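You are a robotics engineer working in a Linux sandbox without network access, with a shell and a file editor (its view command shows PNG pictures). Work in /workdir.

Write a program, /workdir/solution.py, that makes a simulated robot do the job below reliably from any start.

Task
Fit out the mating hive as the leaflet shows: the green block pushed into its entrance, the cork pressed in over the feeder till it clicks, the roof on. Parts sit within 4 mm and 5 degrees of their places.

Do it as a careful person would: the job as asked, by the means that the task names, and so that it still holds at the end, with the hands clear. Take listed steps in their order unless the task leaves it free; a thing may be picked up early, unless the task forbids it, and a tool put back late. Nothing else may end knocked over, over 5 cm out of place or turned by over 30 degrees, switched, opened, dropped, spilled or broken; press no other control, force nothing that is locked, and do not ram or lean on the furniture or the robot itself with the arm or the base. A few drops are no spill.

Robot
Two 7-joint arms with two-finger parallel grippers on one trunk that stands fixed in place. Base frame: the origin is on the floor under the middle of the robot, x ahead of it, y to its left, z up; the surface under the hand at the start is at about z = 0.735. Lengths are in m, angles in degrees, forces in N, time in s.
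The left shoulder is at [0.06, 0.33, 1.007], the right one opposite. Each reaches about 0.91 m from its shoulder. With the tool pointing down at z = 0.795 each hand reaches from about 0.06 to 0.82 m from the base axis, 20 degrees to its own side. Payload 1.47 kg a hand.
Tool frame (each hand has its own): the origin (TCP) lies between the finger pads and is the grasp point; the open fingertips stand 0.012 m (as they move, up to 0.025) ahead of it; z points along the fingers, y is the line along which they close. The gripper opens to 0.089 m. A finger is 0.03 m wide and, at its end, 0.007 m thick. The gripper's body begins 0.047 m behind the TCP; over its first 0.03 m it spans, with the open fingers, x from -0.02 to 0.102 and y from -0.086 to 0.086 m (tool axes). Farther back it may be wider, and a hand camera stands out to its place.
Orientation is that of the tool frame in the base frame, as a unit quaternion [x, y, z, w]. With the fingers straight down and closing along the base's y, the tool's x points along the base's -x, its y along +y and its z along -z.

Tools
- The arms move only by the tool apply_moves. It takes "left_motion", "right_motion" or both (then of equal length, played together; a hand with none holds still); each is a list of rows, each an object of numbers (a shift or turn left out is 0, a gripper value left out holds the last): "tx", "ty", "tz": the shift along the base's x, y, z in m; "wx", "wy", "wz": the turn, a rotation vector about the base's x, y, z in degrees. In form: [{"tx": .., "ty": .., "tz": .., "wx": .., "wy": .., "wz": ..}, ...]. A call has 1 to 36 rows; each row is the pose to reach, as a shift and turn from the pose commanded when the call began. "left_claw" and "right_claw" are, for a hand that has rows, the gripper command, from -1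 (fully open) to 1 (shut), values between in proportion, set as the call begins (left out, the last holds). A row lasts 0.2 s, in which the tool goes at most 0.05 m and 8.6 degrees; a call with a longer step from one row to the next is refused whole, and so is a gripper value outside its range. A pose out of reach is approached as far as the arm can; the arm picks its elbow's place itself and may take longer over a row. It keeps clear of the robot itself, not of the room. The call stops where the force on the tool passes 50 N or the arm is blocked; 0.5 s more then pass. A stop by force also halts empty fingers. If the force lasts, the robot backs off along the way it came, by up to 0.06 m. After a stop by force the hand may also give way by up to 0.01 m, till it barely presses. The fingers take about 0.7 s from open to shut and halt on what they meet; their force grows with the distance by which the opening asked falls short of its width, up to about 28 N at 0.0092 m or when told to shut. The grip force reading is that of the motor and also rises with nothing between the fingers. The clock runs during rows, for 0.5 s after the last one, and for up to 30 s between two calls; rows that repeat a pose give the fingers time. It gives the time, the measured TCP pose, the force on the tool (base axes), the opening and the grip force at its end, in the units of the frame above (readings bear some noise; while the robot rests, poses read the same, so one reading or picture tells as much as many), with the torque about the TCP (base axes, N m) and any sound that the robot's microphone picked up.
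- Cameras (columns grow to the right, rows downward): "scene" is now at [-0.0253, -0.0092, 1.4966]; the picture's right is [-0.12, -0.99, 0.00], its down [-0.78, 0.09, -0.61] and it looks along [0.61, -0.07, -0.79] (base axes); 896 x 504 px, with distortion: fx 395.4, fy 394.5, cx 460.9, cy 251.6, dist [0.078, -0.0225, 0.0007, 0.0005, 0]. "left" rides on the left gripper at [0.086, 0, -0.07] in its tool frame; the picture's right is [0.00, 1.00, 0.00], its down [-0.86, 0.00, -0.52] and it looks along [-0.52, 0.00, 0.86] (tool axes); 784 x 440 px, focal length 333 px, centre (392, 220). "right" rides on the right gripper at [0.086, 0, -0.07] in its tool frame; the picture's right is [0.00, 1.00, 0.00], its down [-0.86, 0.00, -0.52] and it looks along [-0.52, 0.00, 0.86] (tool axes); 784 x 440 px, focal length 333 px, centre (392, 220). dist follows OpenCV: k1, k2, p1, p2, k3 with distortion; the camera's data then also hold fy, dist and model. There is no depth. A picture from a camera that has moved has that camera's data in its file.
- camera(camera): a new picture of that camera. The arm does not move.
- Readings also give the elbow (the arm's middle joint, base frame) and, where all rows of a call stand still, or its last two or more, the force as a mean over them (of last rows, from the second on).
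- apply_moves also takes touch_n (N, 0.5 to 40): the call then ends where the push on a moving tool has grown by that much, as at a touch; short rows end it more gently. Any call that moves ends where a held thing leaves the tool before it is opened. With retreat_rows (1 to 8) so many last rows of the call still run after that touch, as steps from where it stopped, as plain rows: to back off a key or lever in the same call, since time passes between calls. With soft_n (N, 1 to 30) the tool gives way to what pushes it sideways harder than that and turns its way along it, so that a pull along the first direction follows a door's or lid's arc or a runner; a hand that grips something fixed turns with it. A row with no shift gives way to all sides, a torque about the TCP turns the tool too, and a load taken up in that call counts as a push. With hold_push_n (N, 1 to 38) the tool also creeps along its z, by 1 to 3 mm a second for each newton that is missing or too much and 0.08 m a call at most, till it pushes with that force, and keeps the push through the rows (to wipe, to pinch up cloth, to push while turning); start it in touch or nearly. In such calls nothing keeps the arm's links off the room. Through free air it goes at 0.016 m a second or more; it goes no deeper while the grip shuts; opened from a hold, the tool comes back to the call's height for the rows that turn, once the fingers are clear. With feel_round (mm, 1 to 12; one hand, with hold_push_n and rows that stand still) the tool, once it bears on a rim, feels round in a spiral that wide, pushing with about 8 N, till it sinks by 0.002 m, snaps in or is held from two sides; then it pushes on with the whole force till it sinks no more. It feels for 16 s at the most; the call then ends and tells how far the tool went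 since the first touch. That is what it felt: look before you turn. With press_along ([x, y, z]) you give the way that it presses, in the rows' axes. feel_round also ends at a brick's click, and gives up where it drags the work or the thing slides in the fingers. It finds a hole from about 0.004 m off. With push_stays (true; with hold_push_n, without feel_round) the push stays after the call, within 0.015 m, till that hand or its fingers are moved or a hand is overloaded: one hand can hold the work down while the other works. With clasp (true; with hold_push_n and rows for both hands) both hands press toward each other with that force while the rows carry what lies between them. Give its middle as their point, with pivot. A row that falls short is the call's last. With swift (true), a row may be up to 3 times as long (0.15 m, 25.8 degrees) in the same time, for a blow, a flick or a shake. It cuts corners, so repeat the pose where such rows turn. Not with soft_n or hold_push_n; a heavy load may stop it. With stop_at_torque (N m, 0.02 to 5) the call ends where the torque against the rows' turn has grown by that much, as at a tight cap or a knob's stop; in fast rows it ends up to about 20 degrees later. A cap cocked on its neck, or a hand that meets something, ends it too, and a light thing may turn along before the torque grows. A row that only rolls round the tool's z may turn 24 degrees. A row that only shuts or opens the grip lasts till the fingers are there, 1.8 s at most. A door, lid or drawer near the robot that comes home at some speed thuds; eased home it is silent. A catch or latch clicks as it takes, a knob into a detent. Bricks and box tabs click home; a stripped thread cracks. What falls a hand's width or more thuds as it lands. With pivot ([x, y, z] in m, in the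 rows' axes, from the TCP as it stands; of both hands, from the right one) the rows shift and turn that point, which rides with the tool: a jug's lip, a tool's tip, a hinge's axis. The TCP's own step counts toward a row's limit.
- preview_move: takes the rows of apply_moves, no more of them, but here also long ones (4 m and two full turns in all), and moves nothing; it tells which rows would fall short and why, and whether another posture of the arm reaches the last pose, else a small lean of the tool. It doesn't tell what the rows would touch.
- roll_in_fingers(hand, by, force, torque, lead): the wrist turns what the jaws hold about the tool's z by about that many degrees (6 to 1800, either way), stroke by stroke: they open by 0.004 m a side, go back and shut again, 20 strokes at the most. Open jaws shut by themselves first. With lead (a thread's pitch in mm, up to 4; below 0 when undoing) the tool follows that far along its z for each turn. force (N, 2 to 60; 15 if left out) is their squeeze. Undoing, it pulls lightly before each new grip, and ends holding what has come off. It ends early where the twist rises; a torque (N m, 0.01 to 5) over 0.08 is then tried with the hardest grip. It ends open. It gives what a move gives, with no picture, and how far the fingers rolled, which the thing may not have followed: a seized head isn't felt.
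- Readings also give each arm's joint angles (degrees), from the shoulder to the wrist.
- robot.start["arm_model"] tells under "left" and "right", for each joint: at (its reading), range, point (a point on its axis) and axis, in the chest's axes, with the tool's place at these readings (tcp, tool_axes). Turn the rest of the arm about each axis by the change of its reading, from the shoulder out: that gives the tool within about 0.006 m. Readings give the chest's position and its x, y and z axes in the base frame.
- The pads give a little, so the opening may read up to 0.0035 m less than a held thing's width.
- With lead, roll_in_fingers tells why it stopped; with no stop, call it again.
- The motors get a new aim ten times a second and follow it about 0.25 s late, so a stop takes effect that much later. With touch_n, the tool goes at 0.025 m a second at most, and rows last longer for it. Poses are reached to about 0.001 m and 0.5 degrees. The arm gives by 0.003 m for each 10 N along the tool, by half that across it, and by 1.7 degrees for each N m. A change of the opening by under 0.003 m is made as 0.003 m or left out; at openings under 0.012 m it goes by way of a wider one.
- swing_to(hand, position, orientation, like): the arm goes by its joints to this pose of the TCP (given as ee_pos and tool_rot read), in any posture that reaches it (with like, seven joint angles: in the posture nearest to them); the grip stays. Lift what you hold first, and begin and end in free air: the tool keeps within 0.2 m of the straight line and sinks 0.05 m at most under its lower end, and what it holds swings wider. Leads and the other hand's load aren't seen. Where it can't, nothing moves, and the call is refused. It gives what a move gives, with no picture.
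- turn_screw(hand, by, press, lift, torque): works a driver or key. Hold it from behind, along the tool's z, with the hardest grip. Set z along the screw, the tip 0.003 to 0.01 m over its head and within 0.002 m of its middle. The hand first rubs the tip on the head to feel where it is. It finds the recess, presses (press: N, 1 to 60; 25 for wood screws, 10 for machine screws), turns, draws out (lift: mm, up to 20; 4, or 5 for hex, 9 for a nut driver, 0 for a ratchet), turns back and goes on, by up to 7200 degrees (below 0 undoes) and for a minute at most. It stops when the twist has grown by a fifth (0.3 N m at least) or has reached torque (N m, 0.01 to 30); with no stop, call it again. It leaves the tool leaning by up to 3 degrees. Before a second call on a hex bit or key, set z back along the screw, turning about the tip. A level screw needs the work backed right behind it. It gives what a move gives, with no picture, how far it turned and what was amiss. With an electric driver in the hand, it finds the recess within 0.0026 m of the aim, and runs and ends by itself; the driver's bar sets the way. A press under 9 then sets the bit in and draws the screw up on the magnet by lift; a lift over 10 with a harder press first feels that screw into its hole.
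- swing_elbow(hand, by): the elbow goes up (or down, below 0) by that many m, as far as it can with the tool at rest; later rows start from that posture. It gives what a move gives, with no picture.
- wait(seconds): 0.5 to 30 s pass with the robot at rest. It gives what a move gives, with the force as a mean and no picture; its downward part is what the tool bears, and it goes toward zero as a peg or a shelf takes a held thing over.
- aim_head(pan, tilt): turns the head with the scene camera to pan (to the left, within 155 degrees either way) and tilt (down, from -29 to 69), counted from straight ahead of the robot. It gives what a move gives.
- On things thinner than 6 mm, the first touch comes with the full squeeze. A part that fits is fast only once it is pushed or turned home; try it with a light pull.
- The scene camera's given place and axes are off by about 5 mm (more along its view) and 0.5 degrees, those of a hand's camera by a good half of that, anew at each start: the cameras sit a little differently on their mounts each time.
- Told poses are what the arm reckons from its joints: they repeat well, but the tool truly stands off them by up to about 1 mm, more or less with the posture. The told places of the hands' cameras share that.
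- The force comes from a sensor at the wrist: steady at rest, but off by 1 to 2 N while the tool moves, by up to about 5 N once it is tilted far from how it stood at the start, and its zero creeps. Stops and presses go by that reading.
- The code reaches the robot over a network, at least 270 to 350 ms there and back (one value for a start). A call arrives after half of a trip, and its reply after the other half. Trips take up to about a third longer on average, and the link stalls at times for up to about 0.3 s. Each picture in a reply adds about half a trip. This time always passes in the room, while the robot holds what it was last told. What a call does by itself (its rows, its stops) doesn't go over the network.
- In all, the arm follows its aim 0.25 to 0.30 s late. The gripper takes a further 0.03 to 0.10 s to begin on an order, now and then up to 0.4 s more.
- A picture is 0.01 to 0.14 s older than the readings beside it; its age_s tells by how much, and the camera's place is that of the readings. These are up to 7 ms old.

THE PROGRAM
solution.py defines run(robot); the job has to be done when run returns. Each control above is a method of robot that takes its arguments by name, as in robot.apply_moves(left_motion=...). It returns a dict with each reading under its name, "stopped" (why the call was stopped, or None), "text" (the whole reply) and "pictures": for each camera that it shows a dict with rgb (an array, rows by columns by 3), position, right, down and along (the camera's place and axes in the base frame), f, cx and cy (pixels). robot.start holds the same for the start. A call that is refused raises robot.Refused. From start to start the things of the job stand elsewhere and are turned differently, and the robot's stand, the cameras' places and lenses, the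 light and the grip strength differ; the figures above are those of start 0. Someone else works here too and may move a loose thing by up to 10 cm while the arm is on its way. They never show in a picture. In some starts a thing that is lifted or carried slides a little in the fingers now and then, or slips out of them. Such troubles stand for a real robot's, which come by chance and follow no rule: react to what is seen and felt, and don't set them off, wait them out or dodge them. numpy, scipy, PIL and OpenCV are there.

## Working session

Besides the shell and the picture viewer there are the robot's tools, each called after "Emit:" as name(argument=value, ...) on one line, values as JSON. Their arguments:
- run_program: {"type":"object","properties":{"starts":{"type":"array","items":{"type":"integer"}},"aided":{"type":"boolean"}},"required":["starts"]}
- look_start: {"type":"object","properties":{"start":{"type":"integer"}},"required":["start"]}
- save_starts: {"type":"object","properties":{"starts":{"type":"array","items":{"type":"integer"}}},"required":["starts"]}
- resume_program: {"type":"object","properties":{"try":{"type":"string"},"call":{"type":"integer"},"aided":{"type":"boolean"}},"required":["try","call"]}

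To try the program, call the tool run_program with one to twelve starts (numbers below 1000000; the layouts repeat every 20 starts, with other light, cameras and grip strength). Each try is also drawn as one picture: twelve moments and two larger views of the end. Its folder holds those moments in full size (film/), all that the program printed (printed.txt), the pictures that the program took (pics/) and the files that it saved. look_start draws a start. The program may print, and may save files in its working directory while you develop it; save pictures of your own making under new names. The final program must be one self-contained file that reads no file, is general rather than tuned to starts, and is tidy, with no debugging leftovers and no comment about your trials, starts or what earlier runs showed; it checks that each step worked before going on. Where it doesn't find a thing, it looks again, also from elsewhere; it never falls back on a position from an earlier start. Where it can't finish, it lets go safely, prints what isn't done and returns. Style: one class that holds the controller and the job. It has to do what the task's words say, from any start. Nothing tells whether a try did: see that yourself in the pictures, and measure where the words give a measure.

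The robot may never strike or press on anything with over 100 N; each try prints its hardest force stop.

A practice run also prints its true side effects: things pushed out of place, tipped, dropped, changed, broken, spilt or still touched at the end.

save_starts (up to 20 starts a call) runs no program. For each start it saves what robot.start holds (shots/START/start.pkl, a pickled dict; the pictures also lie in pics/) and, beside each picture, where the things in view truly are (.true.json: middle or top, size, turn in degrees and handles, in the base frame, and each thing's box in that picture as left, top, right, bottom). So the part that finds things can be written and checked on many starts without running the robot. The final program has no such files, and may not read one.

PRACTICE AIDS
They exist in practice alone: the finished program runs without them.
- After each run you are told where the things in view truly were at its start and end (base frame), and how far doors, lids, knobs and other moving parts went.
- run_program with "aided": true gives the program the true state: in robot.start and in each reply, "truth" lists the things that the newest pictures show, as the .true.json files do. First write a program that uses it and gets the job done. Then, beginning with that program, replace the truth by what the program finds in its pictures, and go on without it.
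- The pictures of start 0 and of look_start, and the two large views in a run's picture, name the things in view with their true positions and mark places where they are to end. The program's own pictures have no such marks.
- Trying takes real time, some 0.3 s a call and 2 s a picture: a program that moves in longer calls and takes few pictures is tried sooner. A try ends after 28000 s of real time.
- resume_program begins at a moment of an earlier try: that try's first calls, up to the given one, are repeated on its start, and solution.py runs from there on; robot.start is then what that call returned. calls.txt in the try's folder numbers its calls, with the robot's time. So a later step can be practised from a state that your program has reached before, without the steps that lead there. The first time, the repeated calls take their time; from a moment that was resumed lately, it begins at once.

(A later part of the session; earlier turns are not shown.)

```bash
cd /workdir/dev && cat src/30_vision.py
```

```text
# ---------------------------------------------------------------- vision

# How far a pose may be off, along and about x, y and z.
STANDING = (30, 30, 0.5, 0.08, 0.08, 10)
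FLAT = (30, 30, 0.01, 0.01, 0.01, 0.01)
SEATED = (1, 1, 1, 0.5, 0.5, 0.7)
ANYHOW = (8, 8, 8, 8, 8, 8)


def tint_of(rgb):
    """Red over green and blue over green, both made independent of the exposure, the lightness, and the glare."""
    level = np.log((np.clip(rgb, 0, 255) + 12) / (275 - np.clip(rgb, 0, 255)))
    light = level.mean(-1, keepdims=True)
    glare = np.clip((rgb.max(-1, keepdims=True) - 215) / 40, 0, 1) ** 2
    return np.concatenate([(level[..., ::2] - level[..., 1:2]) * np.exp(-light / 4), light, glare], -1)


def likeness(tint, colour):
    """From 0 to 1: how well a tint suits a colour, given by name or by index. Glare makes a tint vaguer."""
    index = list(COLOURS).index(colour) if isinstance(colour, str) else colour
    spread = COLOUR_SPREADS[index] * (1 + 1.5 * tint[..., 3:])
    distance = np.sum(((tint[..., :3] - COLOUR_MEANS[index]) / spread) ** 2, -1)
    return 1 / (1 + (distance / 6) ** 3)


def make_view(picture, gains, tint_error):
    """A picture as a pinhole view. `hiders` lists the (shape, pose) pairs that may stand in the way."""
    where = np.eye(4)
    axes = np.column_stack([picture["right"], picture["down"], picture["along"]])
    where[:3, :3], where[:3, 3] = Rotation.from_matrix(axes).as_matrix(), 1000 * np.array(picture["position"])
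    focal = np.array([picture["f"], picture.get("fy", picture["f"])])
    centre = np.array([picture["cx"], picture["cy"]]) - 0.5
    rgb = np.asarray(picture["rgb"], float)
    rgb = np.float32(rgb * gains ** (1 - (rgb / 255) ** 6))
    if picture.get("dist") is not None:
        lens = np.array([[focal[0], 0, centre[0]], [0, focal[1], centre[1]], [0, 0, 1]])
        rgb = cv2.undistort(rgb, lens, np.array(picture["dist"], float))
    return Record(told=where, pose=where, focal=focal, centre=centre, rgb=cv2.GaussianBlur(rgb, (0, 0), 0.6),
                  size=np.array(rgb.shape[1::-1]), cast=tint_error, hiders=[])


def project(view, points):
    return points[..., :2] / np.maximum(points[..., 2:], 1) * view.focal + view.centre


def rays_through(view, pixels):
    return np.column_stack([(pixels - view.centre) / view.focal, np.ones(len(pixels))])


def on_level(view, pixels, height):
    """Where the rays through these pixels come down to a height."""
    rays = rays_through(view, pixels) @ view.pose[:3, :3].T
    return view.pose[:3, 3] + rays * (height - view.pose[2, 3]) / np.minimum(rays[:, 2:], -1e-3)


def inside(view, pixels, border=0):
    return np.all((pixels >= border) & (pixels <= view.size - 1 - border), axis=-1)


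def sample(view, pixels):
    return cv2.remap(view.rgb, pixels.astype(np.float32), None, cv2.INTER_CUBIC, borderMode=cv2.BORDER_REPLICATE)


def pixel_grid(low, high, step):
    return np.stack(np.meshgrid(*[np.arange(a, b + step / 2, step) for a, b in zip(low, high)]), -1)


def table_tint(view):
    """By how much the commonest tint on the table is off that of its wood."""
    pixels = pixel_grid((0, 0), view.size - 1, 4)
    off = tint_of(sample(view, pixels))[..., :3].reshape(-1, 3) - COLOURS["table"][0]
    spots = on_level(view, pixels.reshape(-1, 2), TABLE)
    off = off[np.all(np.abs(spots[:, :2] - (480, -150)) < (220, 550), axis=1)]
    off = off[np.abs(off[:, 2]) <= max(1.1, np.quantile(np.abs(off[:, 2]), 0.5))]
    commonest = max(off[::len(off) // 60 + 1], key=lambda one: np.all(np.abs(off - one) < (0.1, 0.08, 0.5), 1).sum())
    return np.r_[np.median(off[np.all(np.abs(off - commonest) < (0.2, 0.16, 1), axis=1)], axis=0), 0]


def colour_balance(picture):
    """The gains that take a camera's colour cast away, and the error of tint that remains."""
    gains, error = np.ones(3), np.zeros(4)
    for _ in range(4):
        gains *= np.exp(0.8 * (error[:2].sum() / 3 - np.array([error[0], 0, error[1]])))
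        error = table_tint(make_view(picture, gains, error))
    return gains, error


def known_scene(view, pixels):
    """Depth and colour of the nearest of the view's hiders at each pixel; beyond them lies the table."""
    rays, to_camera = rays_through(view, pixels), inv(view.pose)
    depths, colours = np.full(len(pixels), np.inf), np.full(len(pixels), list(COLOURS).index("table"))
    for shape, where in view.hiders:
        depth, face = cast(shape, to_camera @ where, rays)
        nearer = depth < depths
        depths[nearer], colours[nearer] = depth[nearer], shape.colours[face[nearer]]
    return depths, colours


def depth_of(view, pixels):
    return known_scene(view, pixels)[0]


def expected_edges(view, shape, in_camera):
    """The edge points of a shape that should show plainly, with the faces on their two sides."""
    points = carried(in_camera, shape.points)
    index = np.flatnonzero((points[:, 2] > 20) & inside(view, project(view, points), 5))
    pixels, depth = project(view, points[index]), points[index, 2]
    along = unit(project(view, points[index] + 0.1 * shape.tangents[index] @ in_camera[:3, :3].T) - pixels)
    across = along[:, ::-1] * (-1, 1)
    hits = [cast(shape, in_camera, rays_through(view, pixels + step * across)) for step in (-1.5, -0.03, 0.03, 1.5)]
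    faces = np.array([face for _, face in hits])
    colours, normals = np.where(faces < 0, -1, shape.colours[faces]), shape.normals[faces]
    same = (colours[1:] == colours[:-1]) & ((faces[1:] < 0) | (np.sum(normals[1:] * normals[:-1], -1) > 0.6))
    upward = normals @ (view.pose @ in_camera)[2, :3]
    lighter = upward[3] - upward[0]
    plain = (same[0] & same[2] & (faces[1] != faces[2]) & (np.minimum(hits[1][0], hits[2][0]) > depth - 1)
             & ((colours[0] != colours[3]) | (np.abs(lighter) > 0.5)))
    for step in (-3, 3):
        plain[plain] = depth_of(view, (pixels + step * across)[plain]) > depth[plain] - 2
    return Record(points=shape.points[index[plain]], pixels=pixels[plain], along=along[plain],
                  across=across[plain], colours=colours[[0, 3]][:, plain], lighter=lighter[plain])


def find_edges(view, shape, in_camera, reach):
    """Looks up to `reach` pixels across each expected edge for a step between the right colours."""
    edges = expected_edges(view, shape, in_camera)
    edges.strength = np.zeros(len(edges.pixels))
    if not len(edges.pixels):
        return edges
    steps = np.arange(-reach - 2.5, reach + 2.6, 0.5)
    line = edges.pixels[:, None] + steps[:, None] * edges.across[:, None]
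    rgb = np.mean([sample(view, line + k * edges.along[:, None]) for k in (-1.5, -0.5, 0.5, 1.5)], axis=0)
    tint = tint_of(rgb) - view.cast
    before, after, steps = tint[:, :-8], tint[:, 8:], steps[4:-4]
    slope = norm(rgb[:, 5:-3] - rgb[:, 3:-5] + (rgb[:, 6:-2] - rgb[:, 2:-6]) / 2, axis=2) / 2
    first, second = edges.colours[:, :, None]
    suits = (np.where(first < 0, 1 - 0.7 * likeness(before, second), likeness(before, first))
             * np.where(second < 0, 1 - 0.7 * likeness(after, first), likeness(after, second))
             * ((first != second) | ((after - before)[..., 2] * edges.lighter[:, None] > 0)))
    peak = np.pad((slope[:, 1:-1] >= slope[:, 2:]) & (slope[:, 1:-1] > slope[:, :-2]), ((0, 0), (1, 1)))
    strength = peak * np.clip((slope - 3) / (slope + 12), 0, 1) * suits ** 0.4
    best = np.clip((strength * np.exp(-0.4 * (steps / reach) ** 2)).argmax(1), 1, len(steps) - 2)
    rows = np.arange(len(best))
    left, top, right = (slope[rows, best + k] for k in (-1, 0, 1))
    offset = steps[best] + 0.25 * np.clip((left - right) / (left - 2 * top + right - 1e-9), -1, 1)
    edges.pixels = edges.pixels + offset[:, None] * edges.across
    edges.strength = strength[rows, best]
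    return edges


def unknown(start, spread):
    """A pose to be fitted; `spread` tells how far it may shift along and turn about its own axes."""
    return Record(start=start, pose=start, spread=np.array(spread, float))


def chained(links):
    matrix = np.eye(4)
    for link in links:
        matrix = matrix @ getattr(link, "pose", link)
    return matrix


def edge_errors(unknowns, view, chain, edges):
    """The edges' errors in pixels, and how these change with the unknown poses."""
    points = carried(chained(chain), edges.points)
    errors = np.sum((project(view, points) - edges.pixels) * edges.across, axis=1)
    pull = edges.across * view.focal / points[:, 2:]
    pull = np.column_stack([pull, -np.sum(pull * points[:, :2], axis=1) / points[:, 2]])
    slopes = np.zeros((len(points), 6 * len(unknowns)))
    for (slot, item), (place, link) in product(enumerate(unknowns), enumerate(chain, 1)):
        if link is item:
            local = pull @ chained(chain[:place])[:3, :3]
            lever = carried(chained(chain[place:]), edges.points)
            slopes[:, 6 * slot:6 * slot + 6] = np.hstack([local, np.radians(np.cross(lever, local))])
    return errors, slopes


def adjust(unknowns, sightings, reaches=(8, 4, 2, 2)):
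    """Moves the unknown poses till the models lie on the pictures' edges.

    A sighting is (view, shape, chain); the product of its chain of poses and unknowns is
    the shape's pose in the camera. Gives, for each, the share and the number of edge points met.
    """
    stiffness = np.concatenate([item.spread for item in unknowns]) ** -2.0
    for reach in reaches:
        found = [find_edges(view, shape, chained(chain), reach) for view, shape, chain in sightings]
        for scale in reach * np.array([0.8, 0.5, 0.35, 0.25, 0.25]):
            drift = [inv(item.start) @ item.pose for item in unknowns]
            gradient = stiffness * np.concatenate([np.r_[d[:3, 3], turn_of(d)] for d in drift])
            curvature, met = np.diag(stiffness), []
            for (view, _, chain), edges in zip(sightings, found):
                errors, slopes = edge_errors(unknowns, view, chain, edges)
                weights = 2 * edges.strength ** 2 / (1 + (errors / scale) ** 2) ** 2
                curvature += slopes.T @ (slopes * weights[:, None])
                gradient += slopes.T @ (errors * weights)
                met.append((np.abs(errors) < 1) & (edges.strength > 0.15))
            steps = -np.linalg.solve(curvature, gradient).reshape(-1, 6)
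            for item, step in zip(unknowns, steps):
                item.pose = item.pose @ pose(step[:3], step[3:])
    return [Record(share=m.sum() / max(len(m), 1), count=int(m.sum()), expected=len(m)) for m in met]


def colour_match(view, shape, where):
    """How well the picture has the shape's colours where it should show (0 to 1), and how much of it shows."""
    in_camera = inv(view.pose) @ where
    corners = np.clip(project(view, carried(in_camera, shape.corners)), -view.size / 2, 1.5 * view.size)
    pixels = pixel_grid(corners.min(0), corners.max(0), max(np.ptp(corners, axis=0).max() / 45, 0.5)).reshape(-1, 2)
    depth, face = cast(shape, in_camera, rays_through(view, pixels))
    shows = (face >= 0) & inside(view, pixels) & (depth < depth_of(view, pixels) + 1)
    if shows.sum() < 10:
        return 0.0, 0.0
    tint = tint_of(sample(view, pixels[None, shows]))[0] - view.cast
    return likeness(tint, shape.colours[face[shows]]).mean(), shows.sum() / np.sum(face >= 0)


def patches(view, colour):
    """Middles of the patches of a colour that known things don't account for, the largest first."""
    pixels = pixel_grid((0, 0), view.size - 2, 2)
    mask = likeness(tint_of(sample(view, pixels)) - view.cast, colour) > 0.5
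    known = np.zeros(mask.shape, np.uint8)
    known[mask] = np.isfinite(depth_of(view, pixels[mask]))
    mask = (mask & (cv2.dilate(known, np.ones((3, 3))) == 0)).astype(np.uint8)
    mask = cv2.morphologyEx(mask, cv2.MORPH_OPEN, np.ones((2, 2)))
    _, _, stats, middles = cv2.connectedComponentsWithStats(cv2.morphologyEx(mask, cv2.MORPH_CLOSE, np.ones((5, 5))))
    areas = 4 * stats[1:, cv2.CC_STAT_AREA]
    return [(2 * middles[1 + k], areas[k]) for k in np.argsort(-areas)]


def distinct(poses, distance, angle):
    """Those of the poses that aren't near an earlier one."""
    chosen = []
    for where in poses:
        if not any(near(where, other, distance, angle) for other in chosen):
            chosen.append(where)
            yield where


def standing_poses(view, shape, colour, yaws):
    """Rough poses at which the shape, standing on the table, covers patches of its colour."""
    results, tried = [], []
    for pixel, area in patches(view, colour):
        spot = on_level(view, pixel[None], TABLE + shape.middle[2])[0]
        size = norm(shape.high - shape.low) / 2
        radius = size * view.focal[0] / carried(inv(view.pose), spot)[2]
        if area < 0.02 * radius ** 2 or norm(spot[:2]) > 1100 or any(norm(spot - s) < size / 2 for s in tried):
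            continue
        tried.append(spot)
        step = radius / 15
        window = pixel_grid(pixel - 19 * step, pixel + 19 * step, step)
        field = pixel_grid(pixel - 31 * step, pixel + 31 * step, step)
        tint = tint_of(sample(view, field)) - view.cast
        free = inside(view, field) & np.isinf(depth_of(view, field.reshape(-1, 2))).reshape(field.shape[:2])
        gains = {c: ((likeness(tint, c) - 0.5) * free).astype(np.float32) for c in set(shape.colours)}
        rays = rays_through(view, window.reshape(-1, 2))
        for yaw in yaws:
            standing = turned(z=yaw) @ pose(-shape.middle)
            face = cast(shape, inv(view.pose) @ pose(spot) @ standing, rays)[1].reshape(window.shape[:2])
            drawn = np.where(face < 0, -1, shape.colours[face])
            score = sum(cv2.matchTemplate(gain, (drawn == c).astype(np.float32), cv2.TM_CCORR)
                        for c, gain in gains.items())
            _, best, _, corner = cv2.minMaxLoc(score)
            moved = on_level(view, (pixel + (np.array(corner) - 12) * step)[None], spot[2])[0]
            results.append((best, pose(moved) @ standing))
        if len(tried) == 5:
            break
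    ranked = [where for score, where in sorted(results, key=lambda result: -result[0]) if score > 0]
    return list(distinct(ranked, 30, 25))[:4]


def levelled(shape, start, spread):
    """The chain for fitting a shape whose spread is given about its middle, with z along the vertical."""
    level = pose(carried(start, shape.middle), (0, 0, yaw_of(start)))
    return [unknown(level, spread), inv(level) @ start]


def match(views, shape, start, spread=STANDING, reaches=(10, 6, 3, 2)):
    """Fits a shape from a rough pose and rates how well the pictures bear it out."""
    chain = levelled(shape, start, spread)
    found = adjust(chain[:1], [(view, shape, [inv(view.pose)] + chain) for view in views], reaches)
    count, expected = np.sum([(f.count, f.expected) for f in found], axis=0)
    colours, shown = np.transpose([colour_match(view, shape, chained(chain)) for view in views])
    return Record(pose=chained(chain), count=count, expected=expected, share=count / max(expected, 1),
                  colour=colours @ shown / (shown.sum() + 1e-9), shown=shown.max())


def vagueness(view, shape, where, spread):
    """How uncertain a fit of the shape in this view would be in its worst direction."""
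    chain = [inv(view.pose)] + levelled(shape, where, spread)
    slopes = edge_errors(chain[1:2], view, chain, expected_edges(view, shape, chained(chain)))[1]
    return np.sqrt(np.diag(inv(slopes.T @ slopes + np.diag(chain[1].spread ** -2.0))).max())


def best_of(results):
    return max(filter(None, results), key=lambda r: r.share * r.colour * r.shown ** 0.3, default=None)


def right_way_round(views, shape, result):
    """A match, or the one half a turn from it where the pictures speak clearly for that."""
    other = match(views, shape, result.pose @ turned(z=180))
    return other if 3 * other.count - other.expected > 3 * result.count - result.expected + 10 else result


def slots_right_way(views, shape, where):
    """Of the four poses in which the excluder has the same outline, the one that suits its slots."""
    y, z = pixel_grid((-48, -100), (48, -3), 1).reshape(-1, 2).T
    slotted = (np.abs((y + 43.5) % 29 - 14.5) < 12) & ((z + 19.1) % 8.3 < 4.2) & (np.abs(z + 54.4) < 40) & (abs(y) < 42)

    def contrast(option, view):
        side = 2 * np.sign(carried(inv(option), view.pose[:3, 3])[0])
        points = carried(inv(view.pose) @ option, np.column_stack([np.full(len(y), side), y, z]))
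        pixels = project(view, points)
        shows = inside(view, pixels) & (depth_of(view, pixels) > points[:, 2])
        light = tint_of(sample(view, pixels[None]))[0, shows, 2]
        return -np.sum((light - light.mean()) * slotted[shows]) if shows.any() else 0

    options = [where @ pose(shape.middle, (turn, 0, 0)) @ pose(-shape.middle) for turn in range(0, 360, 90)]
    return max(options, key=lambda option: sum(contrast(option, view) for view in views) + 30 * option[2, 2])


def skin_of(shape, random, count=220):
    """Points strewn over what shows of a shape from six sides, with their faces and the area of each."""
    size = shape.high - shape.low
    area = 2 * np.sum(np.prod(size) / size) / count
    points, faces = [], []
    for axis, side in product(range(3), (-1, 1)):
        eye = shape.middle + 1e4 * side * np.eye(3)[axis]
        rays = random.uniform(shape.low, shape.high, (int(np.prod(size) / size[axis] / area) + 1, 3)) - eye
        depth, face = cast(shape, pose(-eye), rays)
        points.append(eye + rays[face >= 0] * depth[face >= 0, None])
        faces.append(face[face >= 0])
    return np.vstack(points) - shape.middle, np.concatenate(faces), area


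def evidence_in(view, colours):
    """Maps of half the size: the known things' depth, and how much better than theirs each colour suits."""
    pixels = pixel_grid((0, 0), view.size - 2, 2)
    tint = tint_of(sample(view, pixels)) - view.cast
    depth, known = (values.reshape(pixels.shape[:2]) for values in known_scene(view, pixels.reshape(-1, 2)))
    explained = np.maximum(likeness(tint, known), 0.35)
    spots = on_level(view, pixels.reshape(-1, 2), TABLE + 60).reshape(*pixels.shape[:2], 3)
    on_table = np.all(np.abs(spots[..., :2] - (500, -100)) < (330, 620), axis=-1)
    gains = np.array([(likeness(tint, colour) - explained) * on_table for colour in colours])
    return Record(depth=depth, gains=np.pad(gains[:, 1:-1, 1:-1], ((0, 0), (1, 1), (1, 1))))


def tumbled_poses(views, shape, around, radius):
    """Rough poses, in any attitude and within `radius` of a point, that explain what else is in the views."""
    random = np.random.default_rng(0)
    points, faces, area = skin_of(shape, random)
    colours, kinds = np.unique(shape.colours[faces], return_inverse=True)
    maps = [evidence_in(view, colours) for view in views]

    def worth(middles, turns):
        axes = turns.as_matrix().transpose(0, 2, 1)
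        spots, normals = points @ axes + middles[:, None], shape.normals[faces] @ axes
        sunk = np.maximum(TABLE - 2 - spots[..., 2].min(1), 0) + np.maximum(norm(middles - around, axis=1) - radius, 0)
        total = -40 * area * sunk / 10
        for view, evidence in zip(views, maps):
            local = (spots - view.pose[:3, 3]) @ view.pose[:3, :3]
            facing = np.maximum(-np.sum(normals @ view.pose[:3, :3] * unit(local), axis=-1), 0)
            column, row = np.clip(project(view, local) / 2 + 0.5, 0, view.size // 2 - 1).astype(int).transpose(2, 0, 1)
            shows = local[..., 2] < evidence.depth[row, column] + 2
            total += area * np.sum(evidence.gains[kinds, row, column] * facing * shows, axis=1)
        return total

    middles = []
    for view, evidence in zip(views, maps):
        pixels = 2 * np.argwhere(cv2.blur(evidence.gains.max(0), (3, 3)) > 0.3)[:, ::-1]
        pixels = pixels[random.integers(len(pixels), size=20000)] if len(pixels) else pixels
        middles.append(on_level(view, pixels, TABLE + 170 * random.random((len(pixels), 1)) ** 1.5))
    middles = random.permutation(np.vstack(middles))
    middles = middles[norm(middles - around, axis=1) < radius][:8000]
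    if not len(middles):
        return []
    rests = Rotation.create_group("O")
    turns = (Rotation.from_rotvec(random.normal(size=(len(middles), 3)) * (0.25, 0.25, 0))
             * Rotation.from_rotvec(random.random((len(middles), 1)) * (0, 0, np.pi / 2))
             * rests[random.integers(len(rests), size=len(middles))])
    scores = worth(middles, turns)
    for keep, step in zip((400, 300, 200, 150, 100, 80, 60, 60, 60, 60), np.geomspace(1, 0.15, 10)):
        parents = np.repeat(np.argsort(-scores)[:keep], 4000 // keep).reshape(-1, 4000 // keep)
        noise = random.normal(size=(*parents.shape, 6)) * step * (np.arange(parents.shape[1]) > 0)[:, None]
        middles = middles[parents.ravel()] + noise.reshape(-1, 6)[:, :3] * norm(shape.high - shape.low) / 12
        turns = Rotation.from_rotvec(0.25 * noise.reshape(-1, 6)[:, 3:]) * turns[parents.ravel()]
        scores = worth(middles, turns)
        best = scores.reshape(parents.shape).argmax(1) + np.arange(len(parents)) * parents.shape[1]
        middles, turns, scores = middles[best], turns[best], scores[best]
    ranked = [pose(middles[k], turns[k].as_rotvec(degrees=True)) @ pose(-shape.middle)
              for k in np.argsort(-scores) if scores[k] > 0]
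    return list(distinct(ranked, 12, 15))[:10]


def find_leaflet(views):
    """The pose at which the leaflet's foot and sides have white within them and the table without."""
    marks = [(x, 18 * side, side) for x in range(-180, 181, 72) for side in (-1, 1)]
    marks += [((210 - 18 * side) * end, up, side) for end in (-1, 1) for up in (40, 80, 120, 160) for side in (-1, 1)]
    across, up, side = np.transpose(marks)
    points = np.column_stack([across, 0.5 * up - 97, 0.866 * up + TABLE + 4])
    spots = np.pad(pixel_grid((500, -600), (1100, 400), 12).reshape(-1, 2), ((0, 0), (0, 1)))
    yaws = np.arange(-130, -49, 4)
    scores = np.zeros((len(yaws), len(spots)))
    for view in views:
        tint = tint_of(view.rgb) - view.cast
        paper = likeness(tint, "white") - likeness(tint, "table")
        for score, yaw in zip(scores, yaws):
            pixels = project(view, carried(inv(view.pose), carried(turned(z=yaw), points) + spots[:, None]))
            score += cv2.remap(paper, pixels.astype(np.float32), None, cv2.INTER_LINEAR) @ side
    turn, spot = np.unravel_index(scores.argmax(), scores.shape)
    return pose(spots[spot] + (0, 0, TABLE), (0, 0, yaws[turn])) if scores.max() > 15 else None
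```

```bash
cd /workdir/dev && cat src/40_reach.py
```

```text
# ---------------------------------------------------------------- the hand and its grips

OPEN = 88.8
MOST_LEAN = 52
SHOULDERS = {"left": np.array([60.0, 330, 1007]), "right": np.array([60.0, -330, 1007])}
CAMERA = shifted(86.3, 0, -70.1) @ turned(y=-31.17) @ turned(z=90)
DOWN = turned(y=180)
SIDES = [turned(x=90), turned(x=-90), turned(y=90), turned(y=-90)]
RACK_PLACES = {"excluder": shifted(109, 0, 113),
               **{f"frame {k}": shifted(x, 0, 114) for k, x in enumerate(RACK_NOTCHES, 1)}}


def raised(where, height):
    return shifted(z=height) @ where


def spun(where, angle):
    """A pose turned about the vertical through its own origin."""
    return pose(where[:3, 3], (0, 0, angle)) @ pose(-where[:3, 3]) @ where


def between(a, b, share):
    middle = a @ pose(turn=share * turn_of(inv(a) @ b))
    middle[:3, 3] = a[:3, 3] + share * (b[:3, 3] - a[:3, 3])
    return middle


def nearest_on(path, where):
    """The pose along a path that lies nearest to the given one."""
    poses = [between(a, b, share) for a, b in zip(path, path[1:]) for share in np.linspace(0, 1, 21)]
    return min(poses, key=lambda p: norm((p - where)[:3, 3]))


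def heading(tool):
    """The way along the table in which the hand camera looks."""
    return np.degrees(np.arctan2(-tool[0, 1], tool[1, 1]))


def lean(tool):
    return 180 - slant(tool)


def bearing(side, tool):
    way = tool[:3, 3] - SHOULDERS[side]
    return np.degrees(np.arctan2(way[1], way[0]))


def twist(side, tool):
    """How far the wrist is rolled from the middle of its range."""
    return (heading(tool) - bearing(side, tool)) % 360 - 180


def stretch(side, tool):
    """The distance from the shoulder to the joint that bends the wrist; 649 is the straight arm."""
    way = carried(inv(tool), SHOULDERS[side])
    return np.hypot(way[2] + 247, norm(way[:2]) - 76)


def strain(side, tool):
    """How awkward a pose is for an arm; infinite where it is out of reach."""
    span, roll, wrist = stretch(side, tool), abs(twist(side, tool)), carried(tool, (0, 0, -247))
    cramped = wrist[0] < 85 or norm(wrist[:2] - SHOULDERS[side][:2] * (1, -1)) < 225
    if not 150 < span < 634 or roll > 168 or lean(tool) > MOST_LEAN or cramped:
        return np.inf
    return (max(span - 590, 0) / 25) ** 2 + (max(220 - span, 0) / 35) ** 2 + (roll / 150) ** 6


@cache
def finger_shape(opening):
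    return make_shape(finger_solids(opening), 5.0)


@cache
def wrist_points():
    return make_shape(wrist_solids(), 9.0).points


@cache
def hand_corners():
    return np.vstack([corners for _, corners in finger_solids(OPEN) + finger_solids(0) + wrist_solids()])


def grips(point, across, width, opening, tilts=(0,), cost=0.0):
    """Grips from above that shut along the direction `across` on a point 10 behind the fingertips."""
    return [Record(tool=pose(point) @ turned(z=across + flip) @ DOWN @ turned(y=tilt) @ shifted(z=10 - fingertip(width)),
                   width=width, opening=opening, cost=cost + (tilt / 30) ** 2, slanted=False)
            for flip in (-90, 90) for tilt in tilts]


def slanted_grips(point, across, width, opening, tilts=range(-180, 180, 15), backs=(0, 6, 12)):
    """Grips for a part that has fallen over, with the fingers stopping some way short of the point."""
    return [changed(grip, tool=grip.tool @ shifted(z=-back), cost=3 + back / 10, slanted=True)
            for grip in grips(point, across, width, opening, tilts) for back in backs]


def approach(tool, grip):
    """The pose from which the fingers go in for a grip, and to which they come back."""
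    way = -tool[:3, 2] if grip.slanted else unit((0, 0, 1) - tool[:3, 1] * tool[2, 1])
    return pose(25 * way) @ tool


def wall_grips():
    """Grips on the hive's walls, and on its rim alone for when it is full."""
    tilts, places = (0, 15, 30, -15), list(product((-65, -30, 0, 30), (-1, 1)))
    found = [grips((x, 60 * side, RIM - 22), 90, 16, 40, tilts, abs(x) / 100) for x, side in places]
    found += [grips((x, 64.5 * side, RIM + 4), 90, 7, 24, cost=3 + abs(x) / 100) for x, side in places]
    return sum(found + [grips((108 * side, 0, RIM - 22), 0, 12, 40, tilts, 1) for side in (-1, 1)], [])


def block_grips():
    by_ends = [grips((0, y, z), 0, 58, opening, (0, -8, -12, -16, -22, -28, 15, 30), (z - 15) / 6 + (80 - opening) / 20)
               for y in (-8, -17, -20) for z in (15, 19) for opening in (80, 68)]
    return sum(by_ends + [grips((0, 0, z), 90, 38, 50, (0, 15, 30), 1 + (z - 13) / 6) for z in (13, 18)], [])


def frame_grips():
    return sum([grips((0, y, 2 + tilt / 12), 0, 16, 28, [tilt], abs(y) / 15)
                for y in (0, -20, 20) for tilt in (0, 15, 30, 40)], [])


def cork_grips():
    return sum([grips((0, 0, 18.5 + tilt / 5), across, 30, 44, [tilt])
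                for across in range(0, 180, 20) for tilt in (0, 15, 30)], [])


def bar_grips(point, along, width):
    """Grips on one of a frame's bars, which runs along the given axis. They come from a face and stop short of the wax."""
    found = []
    for side, tilt in product((-1, 1), (25, 35, 40, 45, 50, 55, 65, 90, 115, 130, 135, 140)):
        back = 10 + (2.3 + 15.2 * abs(np.cos(np.radians(tilt)))) / np.sin(np.radians(tilt))
        found += slanted_grips((0, 0, 0), 90, width, width + 14, [side * tilt], [back])
    return [changed(grip, tool=pose(point, (90 * (along == "y"), 0, 0)) @ grip.tool) for grip in found]


def edge_grips(shape, width):
    """Grips on the two faces of a frame or the excluder, from all round."""
    rim = [(0, y, z) for y in (-40, 0, 40) for z in shape.middle[2] + np.array((-41, 0, 41))]
    return [grip for point in rim for grip in slanted_grips(point, 0, width, width + 16, backs=[0])
            if grip.tool[:3, 2] @ (shape.middle - point) > 25]


def rescue_grips(name, shape):
    """Further grips for a part that doesn't stand upright."""
    found = []
    if name == "block":
        found = [slanted_grips((0, -6, 11), 0, 58, 74), slanted_grips((0, 0, 10), 90, 38, 52)]
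    elif name == "cork":
        found = [slanted_grips((0, 0, 14), across, 30, 44, backs=(4, 10)) for across in range(0, 180, 20)]
    elif name == "feeder":
        found = [slanted_grips((0, y, z), 0, 46, 62, backs=[0]) for y in (-35, 0, 35) for z in (15, 50, 87)]
        found += [slanted_grips((0, 0, z), 90, 10, 30, (-50, -45, -40, 40, 45, 50), [0]) for z in (108, 111)]
    elif name == "excluder":
        found = [edge_grips(shape, 4)]
    elif name.startswith("frame"):
        found = [bar_grips((0, y, z), "z", 6.5) for y in (-43.75, 43.75) for z in (-40, -55, -70)]
        found += [bar_grips((0, 0, -7), "y", 14), bar_grips((0, 0, -93.5), "y", 5), edge_grips(shape, 15)]
    return sum(found, [])


def make_things():
    """All things by name, the parts in the leaflet's order.

    `seats` are a part's right poses in the hive and `turns` the yaws at which it looks the same.
    A thing that sits in another has that as its `base`, and its pose there as its `place`.
    `aside` is how far the hand has to move sideways to see past the part. A part that touches down
    within `slack` of its seat is in. One that got lost has `last`, where its middle was, and is
    marked as `fallen` if it may lie anyhow.
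    """
    def thing(name, solids, spacing, colour, handles=(), seat=None, turns=(0,), aside=0, slack=4, sides=SIDES):
        shape = make_shape(solids, spacing)
        return Record(name=name, solids=solids, shape=shape, colour=colour,
                      grips=list(handles), rescue=rescue_grips(name, shape), turns=turns, aside=aside, slack=slack,
                      sides=sides,
                      seats=[pose(seat, (0, 0, turn)) for turn in turns] if seat else [],
                      pose=None, base=None, place=None, last=None, fallen=False, fitted=False)

    things = {item.name: item for item in [
        thing("hive", hive_solids(), 4, "blue", wall_grips()),
        thing("rack", rack_solids(), 6, "pine"),
        thing("leaflet", leaflet_solids(), 8, "white"),
        thing("block", block_solids(), 2, "green", block_grips(), (ENTRANCE_X, -71.2, FLOOR)),
        thing("excluder", excluder_solids(), 2, "steel", grips((0, 0, -12), 0, 4, 22, (0, 10, 18, 30)),
              (RAILS_X, 0, FLOOR + 103), (0, 180), slack=16, sides=SIDES[:2]),
        thing("feeder", feeder_solids(), 3, "red", grips((0, 0, 88), 90, 10, 34, (0, 8)),
              (FEEDER_X, 0, FLOOR), (0, 180), slack=16),
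        *[thing(f"frame {k}", frame_solids(), 2.5, "pine", frame_grips(), (x, 0, 116), (0, 180), slack=7, sides=SIDES[2:])
          for k, x in enumerate(HIVE_NOTCHES, 1)],
        thing("board", board_solids(), 3, "pine", grips((0, 0, 19), 90, 18, 40) + grips((0, 0, 22), 90, 18, 40, [15]),
              (0, 0, LEDGE), aside=90),
        thing("cork", cork_solids(), 2, "cork", cork_grips(), (HOLE_X, 0, LEDGE), range(0, 360, 20)),
        thing("roof", roof_solids(), 5, "felt",
              grips((0, 0, 75), 90, 18, 44) + grips((0, 0, 78), 90, 18, 44, (-15, 15)),
              (0, 0, RIM - 14), (0, 180), aside=130, slack=7)]}
    for name, place in RACK_PLACES.items():
        things[name].base, things[name].place = things["rack"], place
    return things
```

```bash
cd /workdir/dev && sed -n 1,460p src/50_job.py
```

```text
# ---------------------------------------------------------------- the job

Setback = RuntimeError
# Rounds of views straight down: the camera's x, its way out from the middle of the table, and its heading.
OVERVIEWS = ([(470, 265, 0), (580, 265, -20)], [(500, 0, -20), (680, 150, -10)], [(380, 480, 20), (600, 480, 10)])
SURE = 0.72
CELLS = np.pad(pixel_grid((100, -900), (900, 700), 10), ((0, 0), (0, 0), (0, 1)), constant_values=TABLE)


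class HiveFitter:
    """Controls both arms and works through the leaflet."""

    def __init__(self, robot):
        self.robot = robot
        self.things = make_things()
        self.parts = [thing for thing in self.things.values() if thing.seats]
        self.hive, self.rack, self.leaflet = (self.things[name] for name in ("hive", "rack", "leaflet"))
        self.hands = [Record(side=side, out=out, offset=np.zeros(3), mount=np.eye(4), holds=None, doubts=False)
                      for side, out in (("left", 1), ("right", -1))]
        self.balances = {camera: colour_balance(picture) for camera, picture in robot.start["pictures"].items()}
        self.ground = None
        self.snags = []
        self.clicked = False
        self.take_in(robot.start)
        for hand in self.hands:
            hand.aim = hand.pose

    # ---- readings and motion

    def take_in(self, reply):
        """Notes a reply's readings. A hand's `offset` brings them in line with its camera's pose."""
        self.reply = reply
        self.clicked |= any(sound in str(reply.get("heard")) for sound in ("snap", "click"))
        for hand in self.hands:
            hand.elbow_roll = abs(reply[f"{hand.side}_joint angles"][2])
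            hand.told = 1000 * np.array(reply[f"{hand.side}_ee_pos"])
            hand.opening = 1000 * reply[f"{hand.side}_grip_width"]
            hand.force = np.array(reply[f"{hand.side}_contact_force"])
            hand.pose = pose(hand.told + hand.offset,
                             Rotation.from_quat(reply[f"{hand.side}_tool_rot"]).as_rotvec(degrees=True))
        self.follow()

    def follow(self):
        """Lets held things go with their hand, and the others with what they sit in."""
        for hand in self.hands:
            if hand.holds:
                hand.holds.pose = hand.pose @ inv(hand.grasp)
        for thing in self.parts:
            if thing.base:
                thing.pose = None if thing.base.pose is None else thing.base.pose @ thing.place

    def other(self, hand):
        return self.hands[hand is self.hands[0]]

    def holder(self, thing):
        return next((hand for hand in self.hands if hand.holds is thing), None)

    def move(self, hand, path, opening=None, step=40.0, pause=0, **options):
        """Takes the tool through a list of poses. Tells whether it got to the last one."""
        start = pose(hand.offset) @ hand.aim
        poses = [start] * pause
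        for a, b in zip([start] + path, path):
            distance, angle = apart(a, b)
            count = max(1, int(np.ceil(max(distance / step, angle / 8))))
            poses += [between(a, b, k / count) for k in range(1, count + 1)]
        if opening is not None:
            options[f"{hand.side}_claw"] = float(np.clip(1 - 2 * opening / OPEN, -1, 1))
        arrived = True
        while poses and arrived:
            count = next((k for k, p in enumerate(poses) if k == 36 or apart(start, p)[1] > 170), len(poses))
            rows = [np.r_[(p - start)[:3, 3] / 1000, turn_of(p @ inv(start))].tolist() for p in poses[:count]]
            options[f"{hand.side}_motion"] = [dict(zip(("tx", "ty", "tz", "wx", "wy", "wz"), row)) for row in rows]
            self.take_in(self.robot.apply_moves(**options))
            sent, end, poses = [start] + poses[:count], poses[count - 1], poses[count:]
            load = norm(hand.force)
            arrived = not self.reply["stopped"] and near(hand.pose, end, 5 + load, 3 + load / 8)
            if self.reply["stopped"] and "touch_n" in options:
                end = nearest_on(sent, hand.pose)
            elif not arrived:
                end = hand.pose
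            start, hand.aim = end, pose(-hand.offset) @ end
            self.check_grip(hand)
        return arrived

    def nudge(self, hand, way, **options):
        """Shifts the tool from where it was last told to be."""
        return self.move(hand, [pose(hand.offset + way) @ hand.aim], **options)

    def set_fingers(self, hand, opening):
        self.move(hand, [], opening, pause=1)

    def sink(self, hand, goal, touch=4.0, step=5.0):
        """Goes gently to a pose. Tells whether it got there without touching anything."""
        return self.move(hand, [goal], step=step, touch_n=touch)

    def swing(self, hand, goal):
        """Goes to a pose by the joints, ending with the elbow up."""
        like = [-hand.out * bearing(hand.side, goal), 0, 0, 110, 0, 70, hand.out * twist(hand.side, goal)]
        try:
            self.take_in(self.robot.swing_to(
                hand=hand.side, position=((goal[:3, 3] - hand.offset) / 1000).tolist(),
                orientation=Rotation.from_matrix(goal[:3, :3]).as_quat().tolist(), like=list(map(float, like))))
        except self.robot.Refused:
            return False
        hand.aim = pose(-hand.offset) @ hand.pose
        return near(hand.pose, goal, 8, 4)

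    def cruising(self, tool, load=None, grasp=None):
        """The same pose, high enough for the hand and its load to pass over everything, even a lost thing."""
        tops = [carried(t.pose, t.shape.corners)[:, 2].max() for t in self.obstacles(load, self.leaflet)]
        tops += [TABLE + RIM + np.ptp(t.shape.corners[:, 2]) for t in self.things.values()
                 if t.pose is None and t.last is not None]
        low = carried(tool, hand_corners())[:, 2].min() - 3
        if load:
            low = min(low, carried(tool @ inv(grasp), load.shape.corners)[:, 2].min())
        return raised(tool, max(0, max(tops + [TABLE + RIM]) + 15 - low))

    def above(self, hand, tool):
        return self.cruising(tool, hand.holds, hand.holds and hand.grasp)

    def rise(self, hand):
        goal = self.above(hand, pose(hand.offset) @ hand.aim)
        if goal[2, 3] > hand.pose[2, 3] + 2:
            self.move(hand, [goal], step=20)

    def travel(self, hand, goal, opening=None):
        """Rises, crosses over with the wrist rolling the way that it can, and sinks to the goal."""
        self.rise(hand)
        start, end = self.above(hand, hand.pose), self.above(hand, goal)
        roll = np.diff([twist(hand.side, tool) + bearing(hand.side, tool) for tool in (start, end)])[0]
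        path = []
        for share in np.linspace(0, 1, int(max(apart(start, end)[0] / 36, abs(roll) / 7)) + 2)[1:-1]:
            tool = self.above(hand, spun(between(start, spun(end, -roll), share), roll * share))
            inward = pose(5 * unit((SHOULDERS[hand.side] - tool[:3, 3]) * (1, 1, 0)))
            while stretch(hand.side, tool) > 636:
                tool = inward @ tool
            path.append(tool)
        pause = max(0, 3 - len(path)) if opening is not None and abs(opening - hand.opening) > 5 else 0
        if not self.move(hand, path + [end] * (1 + pause), opening):
            if norm(hand.force) > 8:
                raise Setback("the hand met something on its way")
            self.nudge(hand, (0, 0, 60))
            if not (self.swing(hand, raised(end, 50)) and self.move(hand, [end])):
                raise Setback("the arm doesn't get there")
        if end[2, 3] > goal[2, 3] + 0.3 and not self.sink(hand, goal):
            raise self.snag(goal, "the hand met something on its way down")

    def park(self, hand):
        """Takes an empty hand out of the way, with its elbow up; a loaded one waits over the table."""
        rest = shifted(330, 530 * hand.out, 1080) @ turned(z=180) @ DOWN
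        if hand.holds:
            rest = pose((420, 330 * hand.out, TABLE), turn_of(hand.pose))
            rest = self.above(hand, spun(rest, 180 - heading(rest)))
        if not near(hand.pose, rest, 20, 20):
            self.travel(hand, rest, None if hand.holds else OPEN)
        if hand.elbow_roll > 40 and not hand.holds:
            self.swing(hand, rest)

    def check_grip(self, hand):
        """Notices a thing that has left the fingers."""
        if hand.holds and (hand.opening < max(hand.grip.width - 6, 0.6) or "left the tool" in str(self.reply["stopped"])):
            lost, hand.holds, hand.doubts = hand.holds, None, False
            raise self.lose(lost, f"the {lost.name} slipped out of the fingers")

    def lose(self, thing, reason, fallen=True):
        """Forgets where a thing is, and gives the setback."""
        thing.last, thing.fallen = carried(thing.pose, thing.shape.middle), fallen and bool(thing.seats)
        thing.pose = thing.base = None
        self.follow()
        return Setback(reason)

    def snag(self, tool, reason, weight=1):
        """Notes a tool pose that didn't work, so that plans keep away from it, and gives the setback."""
        self.snags += [tool] * weight
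        return Setback(reason)

    # ---- seeing

    def view_of(self, camera, picture):
        view = make_view(picture, *self.balances[camera])
        for hand in self.hands:
            if hand.side == camera:
                view.pose = view.told @ hand.mount
                hand.pose = view.told @ inv(CAMERA)
                hand.offset = hand.pose[:3, 3] - hand.told
                hand.lens = dict(focal=view.focal, centre=view.centre, size=view.size)
                view.hiders = [(finger_shape(round(hand.opening)), hand.pose)]
        self.follow()
        return view

    def look(self, camera):
        return self.view_of(camera, self.robot.camera(camera=camera)["pictures"][camera])

    def obstacles(self, *but):
        """The things whose poses are known, without the given ones and what sits in them."""
        return [t for t in self.things.values()
                if t.pose is not None and not any(b is not None and (t is b or t.base is b) for b in but)]

    def past_things(self, view, *but):
        """The view with all known things, but for the given ones, as hiders."""
        return changed(view, hiders=view.hiders + [(t.shape, t.pose) for t in self.obstacles(*but)])

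    def whole(self, thing):
        """The shape of a thing together with the parts that sit in it."""
        inner = [(colour, carried(part.place, corners))
                 for part in self.parts if part.base is thing for colour, corners in part.solids]
        return make_shape(thing.solids + inner, 4) if inner else thing.shape

    def calibrate(self, hand, views):
        """Finds how the camera sits on its hand from the outline of the open fingers."""
        solids = finger_solids(OPEN)
        pads = make_shape([s for k, s in enumerate(solids) if k % 5 < 3], 1.0)
        links = make_shape([s for k, s in enumerate(solids) if k % 5 >= 3])

        def fitted(start, rounds):
            tool = changed(unknown(inv(CAMERA), (3, 3, 3, 0.4, 0.4, 0.4)), pose=start)
            for reaches in rounds:
                sightings = [(changed(v, hiders=[(links, v.pose @ tool.pose)]), pads, [tool]) for v in views]
                tool.count = sum(found.count for found in adjust([tool], sightings, reaches))
            return tool

        best = inv(CAMERA)
        for across, along, rounds in ((3, (-9, -3, 3, 9), [(22, 16), (10, 5), (3, 2)]),
                                      (1, (-2, 0, 2), [(4, 3), (2,)])):
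            fits = [fitted(shifted(x, 0, z) @ best, rounds) for x in (-across, 0, across) for z in along]
            best = max(fits, key=lambda fit: fit.count).pose
        hand.mount = inv(best @ CAMERA)
        for view in views:
            view.pose = view.told @ hand.mount

    def search(self, view, thing):
        """The best match for a thing standing anywhere on the table in this view, or None."""
        shape, view = self.whole(thing), self.past_things(view, thing)
        starts = standing_poses(view, shape, thing.colour, range(0, 360 // len(thing.turns), 10))
        results = [match([view], shape, start) for start in starts]
        if results and len(thing.turns) == 1 and thing.grips:
            results = [right_way_round([view], shape, best_of(results))]
        return best_of([r for r in results if r.share > 0.48 and r.colour > 0.45 and r.shown > 0.1 and r.count > 20])

    def confirm(self, view, thing):
        """The match for a thing close to where it is thought to be, or None."""
        shape, views = self.whole(thing), [self.past_things(view, thing)]
        result = match(views, shape, thing.pose, reaches=(6, 3, 2, 2))
        if result.share < 0.7:
            result = best_of([result, match(views, shape, thing.pose, reaches=(24, 12, 6, 3, 2))])
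        if thing.name == "board":
            result = right_way_round(views, shape, result)
        return result if result.share * result.colour > 0.27 and result.count > 20 else None

    def put(self, thing, where):
        """Notes a thing's new pose; of those that look the same, the one nearest to the old pose."""
        old = where if thing.pose is None else thing.pose
        thing.pose = min((where @ turned(z=turn) for turn in thing.turns), key=lambda p: apart(p, old)[1])
        if thing.base:
            thing.place = inv(thing.base.pose) @ thing.pose
        self.follow()

    def observe(self, view, thing):
        """Brings a thing's pose up to date from a close view."""
        may_lie = bool(thing.base) or thing.fallen
        result = self.confirm(view, thing)
        if not may_lie and not (result and result.share > SURE):
            result = best_of([result, self.search(view, thing)])
        if not result:
            raise self.lose(thing, f"the {thing.name} isn't where it was", may_lie)
        self.put(thing, result.pose)

    def observe_held(self, view, hand):
        """Measures how the part lies between the fingers, where it may have slid down and swung.

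        Of a frame and the block only the slide can be told, and the excluder is too thin even for that.
        """
        shape, view = hand.holds.shape, self.past_things(view, hand.holds)
        crossing = np.abs(shape.tangents @ hand.grasp[:3, 1]) > 0.7
        ends = changed(shape, points=shape.points[crossing], tangents=shape.tangents[crossing])
        plumb = turned(y=np.degrees(np.arctan2(-hand.pose[2, 0], -hand.pose[2, 2])))
        spread, drops = (1, 0.5, 3, 0.3, 2, 0.3), (0, 5, 10, -5)
        if hand.holds.name == "excluder":
            spread, drops = (0.01, 0.5, 0.01, 0.3, 0.01, 0.3), [0]
        elif hand.holds.name in (*RACK_PLACES, "block") and not hand.grip.slanted:
            spread = (0.5, 0.5, 3, 0.3, 0.01, 0.3)
        options = []
        for drop in drops:
            slide = unknown(shifted(z=drop), spread)
            chain = [inv(view.pose) @ hand.pose @ plumb, slide, inv(hand.grasp @ plumb)]
            share = adjust([slide], [(view, shape, chain)], (9, 4, 2))[0].share
            share += adjust([unknown(np.eye(4), ANYHOW)], [(view, ends, chain)], [2])[0].share / 2
            options.append((share - abs(slide.pose[2, 3]) / 100, slide.pose))
        hand.grasp = hand.grasp @ plumb @ inv(plumb @ max(options, key=lambda option: option[0])[1])
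        self.follow()

    def vantages(self, hand, point):
        """The poses within reach from which the hand's camera looks at a point from close by."""
        tools = [self.cruising(pose(point, (0, 0, yaw)) @ raised(DOWN, 60) @ turned(y=tilt))
                 for yaw in range(0, 360, 30) for tilt in (0, 20)]
        return [tool for tool in tools if strain(hand.side, tool) < np.inf]

    def look_at(self, hand, thing, tool):
        """A close view of a thing: from above the given pose, unless it shows far better from elsewhere."""
        tool = self.cruising(raised(tool, 60))
        tools = sorted(self.vantages(hand, carried(thing.pose, thing.shape.middle)), key=lambda t: apart(t, tool)[1])
        if strain(hand.side, tool) < np.inf or not tools:
            tools.insert(0, tool)
        if thing.name == "excluder":  # Seen from beyond its ends, its shiny edges mislead.
            tools = [t for t in tools if abs((inv(thing.pose) @ t @ CAMERA)[1, 3]) < 51] or tools
        views = [Record(pose=t @ CAMERA, hiders=[(finger_shape(round(OPEN)), t)], **hand.lens) for t in tools]
        doubts = [vagueness(self.past_things(view, thing), thing.shape, thing.pose, FLAT) for view in views]
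        self.travel(hand, next(t for t, doubt in zip(tools, doubts) if doubt <= 2.2 * min(doubts)), OPEN)
        return self.look(hand.side)

    def overview(self, hand, x, out, turn):
        """A view straight down from high above the table."""
        camera = shifted(x, out * hand.out - 75, 1240) @ turned(z=180 + turn * hand.out) @ DOWN @ turned(z=90)
        self.travel(hand, camera @ inv(CAMERA), OPEN)
        return self.look(hand.side)

    def survey(self):
        """Looks over the table, from more places if need be, till the pose of every thing is known."""
        first = self.ground is None
        views = {hand.side: [self.view_of(hand.side, self.robot.start["pictures"][hand.side])] if first else []
                 for hand in self.hands}
        for hand in self.hands:
            self.park(hand)
        scene = self.look("scene")
        sought = [t for t in self.things.values() if t is not self.leaflet and not t.base and not self.holder(t)
                  and (t.grips or t.pose is None)]
        for viewpoints in OVERVIEWS:
            for hand in self.hands:
                if not hand.holds:
                    self.park(self.other(hand))
                    views[hand.side] += [self.overview(hand, *viewpoint) for viewpoint in viewpoints]
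                    if first:
                        self.calibrate(hand, views[hand.side])
            for thing in sought:
                self.locate(thing, views["left"] + views["right"])
            for thing in sought:
                if thing.pose is None and thing.last is not None and thing.seats:
                    self.hunt(thing, views["left"] + views["right"])
            sought = [thing for thing in sought if thing.pose is None]
            if not sought:
                break
        if self.leaflet.pose is None:
            self.locate_leaflet([scene] + views["left"] + views["right"])
        if first:
            self.chart_ground(views["left"] + views["right"])

    def chart_ground(self, views):
        """Maps where things may be set down: among the things and on the bare wood beside them."""
        corners = np.vstack([carried(t.pose, t.shape.corners)[:, :2] for t in self.obstacles()])
        sides = ConvexHull(corners).equations
        among = np.max(CELLS[..., :2] @ sides[:, :2].T + sides[:, 2], axis=-1) < 20
        pixels = [project(view, carried(inv(view.pose), CELLS)) for view in views]
        wood = np.max([likeness(tint_of(sample(view, p)) - view.cast, "table") * inside(view, p)
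                       for view, p in zip(views, pixels)], axis=0)
        beside = (cv2.blur(wood, (3, 3)) > 0.75) & (np.abs(CELLS[..., 0] - corners[:, 0].min() - 150) < 150)
        self.ground = 10 * cv2.distanceTransform((among | beside).astype(np.uint8), cv2.DIST_L2, 5)

    def locate_leaflet(self, views):
        rough = find_leaflet(views)
        if rough is not None:
            sheet = unknown(rough, (15, 15, 0.1, 0.1, 0.1, 3))
            adjust([sheet], [(self.past_things(view), self.leaflet.shape, [inv(view.pose), sheet]) for view in views],
                   (14, 8, 4))
            self.leaflet.pose = sheet.pose

    def locate(self, thing, views):
        """Finds a thing where it was, or standing elsewhere. One that no view could show keeps its pose."""
        result = None
        if thing.pose is not None:
            result = best_of(r for r in (self.confirm(view, thing) for view in views) if r and r.share > 0.5)
            shown = max(colour_match(self.past_things(view, thing), thing.shape, thing.pose)[1] for view in views)
            if not result and shown < 0.3:
                return
        if not thing.fallen and not (result and result.share > SURE):
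            result = best_of([result] + [self.search(view, thing) for view in views])
        if result:
            self.put(thing, result.pose)
        elif thing.pose is not None:
            self.lose(thing, "", thing.fallen)

    def hunt(self, part, overviews):
        """Finds a part that may lie anyhow, from close by at the likeliest places."""
        overviews = [self.past_things(view) for view in overviews]
        close, far = ([pose(carried(where, part.shape.middle)) for where in tumbled_poses(overviews, part.shape, part.last, r)]
                      for r in (200, 900))
        for place in islice(distinct(close[:1] + [pose(part.last)] + far, 70, 1), 4):
            point = np.r_[place[:2, 3], TABLE + 50]
            hand = min(self.hands, key=lambda h: norm(point - SHOULDERS[h.side]) + 1000 * bool(h.holds))
            tools = self.vantages(hand, point)
            if not tools:
                continue
            self.park(self.other(hand))
            views = []
            for roll in (-90, 0, 90):
                self.travel(hand, min(tools, key=lambda t: abs(twist(hand.side, t) - roll) + lean(t)), OPEN)
                views.append(self.look(hand.side))
            part.pose = self.pin_down(part, views, point)
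            if part.pose is not None:
                return

    def pin_down(self, part, views, point):
        """The pose near a point, in any attitude, that several close views bear out for a part; or None."""
        for base in (self.hive, self.rack):
            result = base.pose is not None and best_of(self.confirm(view, base) for view in views)
            if result and near(result.pose, base.pose, 6, 3):
                self.put(base, result.pose)
        views = [self.past_things(view) for view in views]
        seats = [self.hive.pose @ seat for seat in part.seats[:1] if self.hive.pose is not None]
        starts = tumbled_poses(views, part.shape, point, 140) + seats + [slot for _, slot in self.free_slots(part)]

        def merit(result):
            return result.count * result.share * result.colour

        results = [match(views, part.shape, start, ANYHOW, (14, 8, 4, 2)) for start in starts]
        for result in sorted(results, key=merit)[-2:]:
            middle = pose(part.shape.middle)
            results += [match(views, part.shape, result.pose @ middle @ pose(turn=turn) @ inv(middle), ANYHOW)
                        for turn in 180 * np.eye(3)]
        best = max(results, key=merit, default=None)
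        if not (best and best.share > 0.45 and best.colour > 0.55 and best.count > 60):
            return None
        return slots_right_way(views, part.shape, best.pose) if part.name == "excluder" else best.pose

    # ---- planning

    @staticmethod
    def spare_room(tool, opening, obstacles):
        """The room that the hand has to spare in this pose; below 0 it is too near something."""
        spare = 8.0
        for points, margin in ((finger_shape(round(opening)).points, 0.8), (wrist_points(), 4)):
            points = carried(tool, points)
            spare = min([spare, points[:, 2].min() - TABLE - margin]
                        + [room(points, t.shape, t.pose, 14) - margin for t in obstacles])
            if spare < 0:
                break
        return spare

    def effort(self, hand, tools, top, opening, obstacles):
        """The cost of working in these tool poses after coming down from `top`; infinite where it can't be done."""
        snags = sum(any(near(snag, tool, 20, 12) for tool in tools) for snag in self.snags)
        cost, spare = max(strain(hand.side, tool) for tool in tools + [top]) + (0, 4, np.inf)[min(snags, 2)], np.inf
        for tool in tools:
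            if cost == np.inf or spare < 0:
                return np.inf
            spare = min(spare, self.spare_room(tool, opening, obstacles))
        return cost + 2 / (1 + spare) if spare >= 0 else np.inf

    def pick_cost(self, hand, thing, where, grip):
        """The cost of taking a thing at `where`, or of setting it down there."""
        tool = where @ grip.tool
        if strain(hand.side, tool) == np.inf:
            return np.inf
        around = self.obstacles(thing) + [Record(shape=self.whole(thing), pose=where)]
        top = self.cruising(approach(tool, grip), thing, grip.tool)
        return (tool[2, 1] / 0.3) ** 2 + self.effort(hand, [tool, approach(tool, grip)], top, grip.opening, around)

    def seat_cost(self, hand, part, seat, grip):
        where = self.hive.pose @ seat
        before = where @ shifted(y=-22) if part.name == "block" else raised(where, 25)
        if (grip.slanted or strain(hand.side, where @ grip.tool) == np.inf
```

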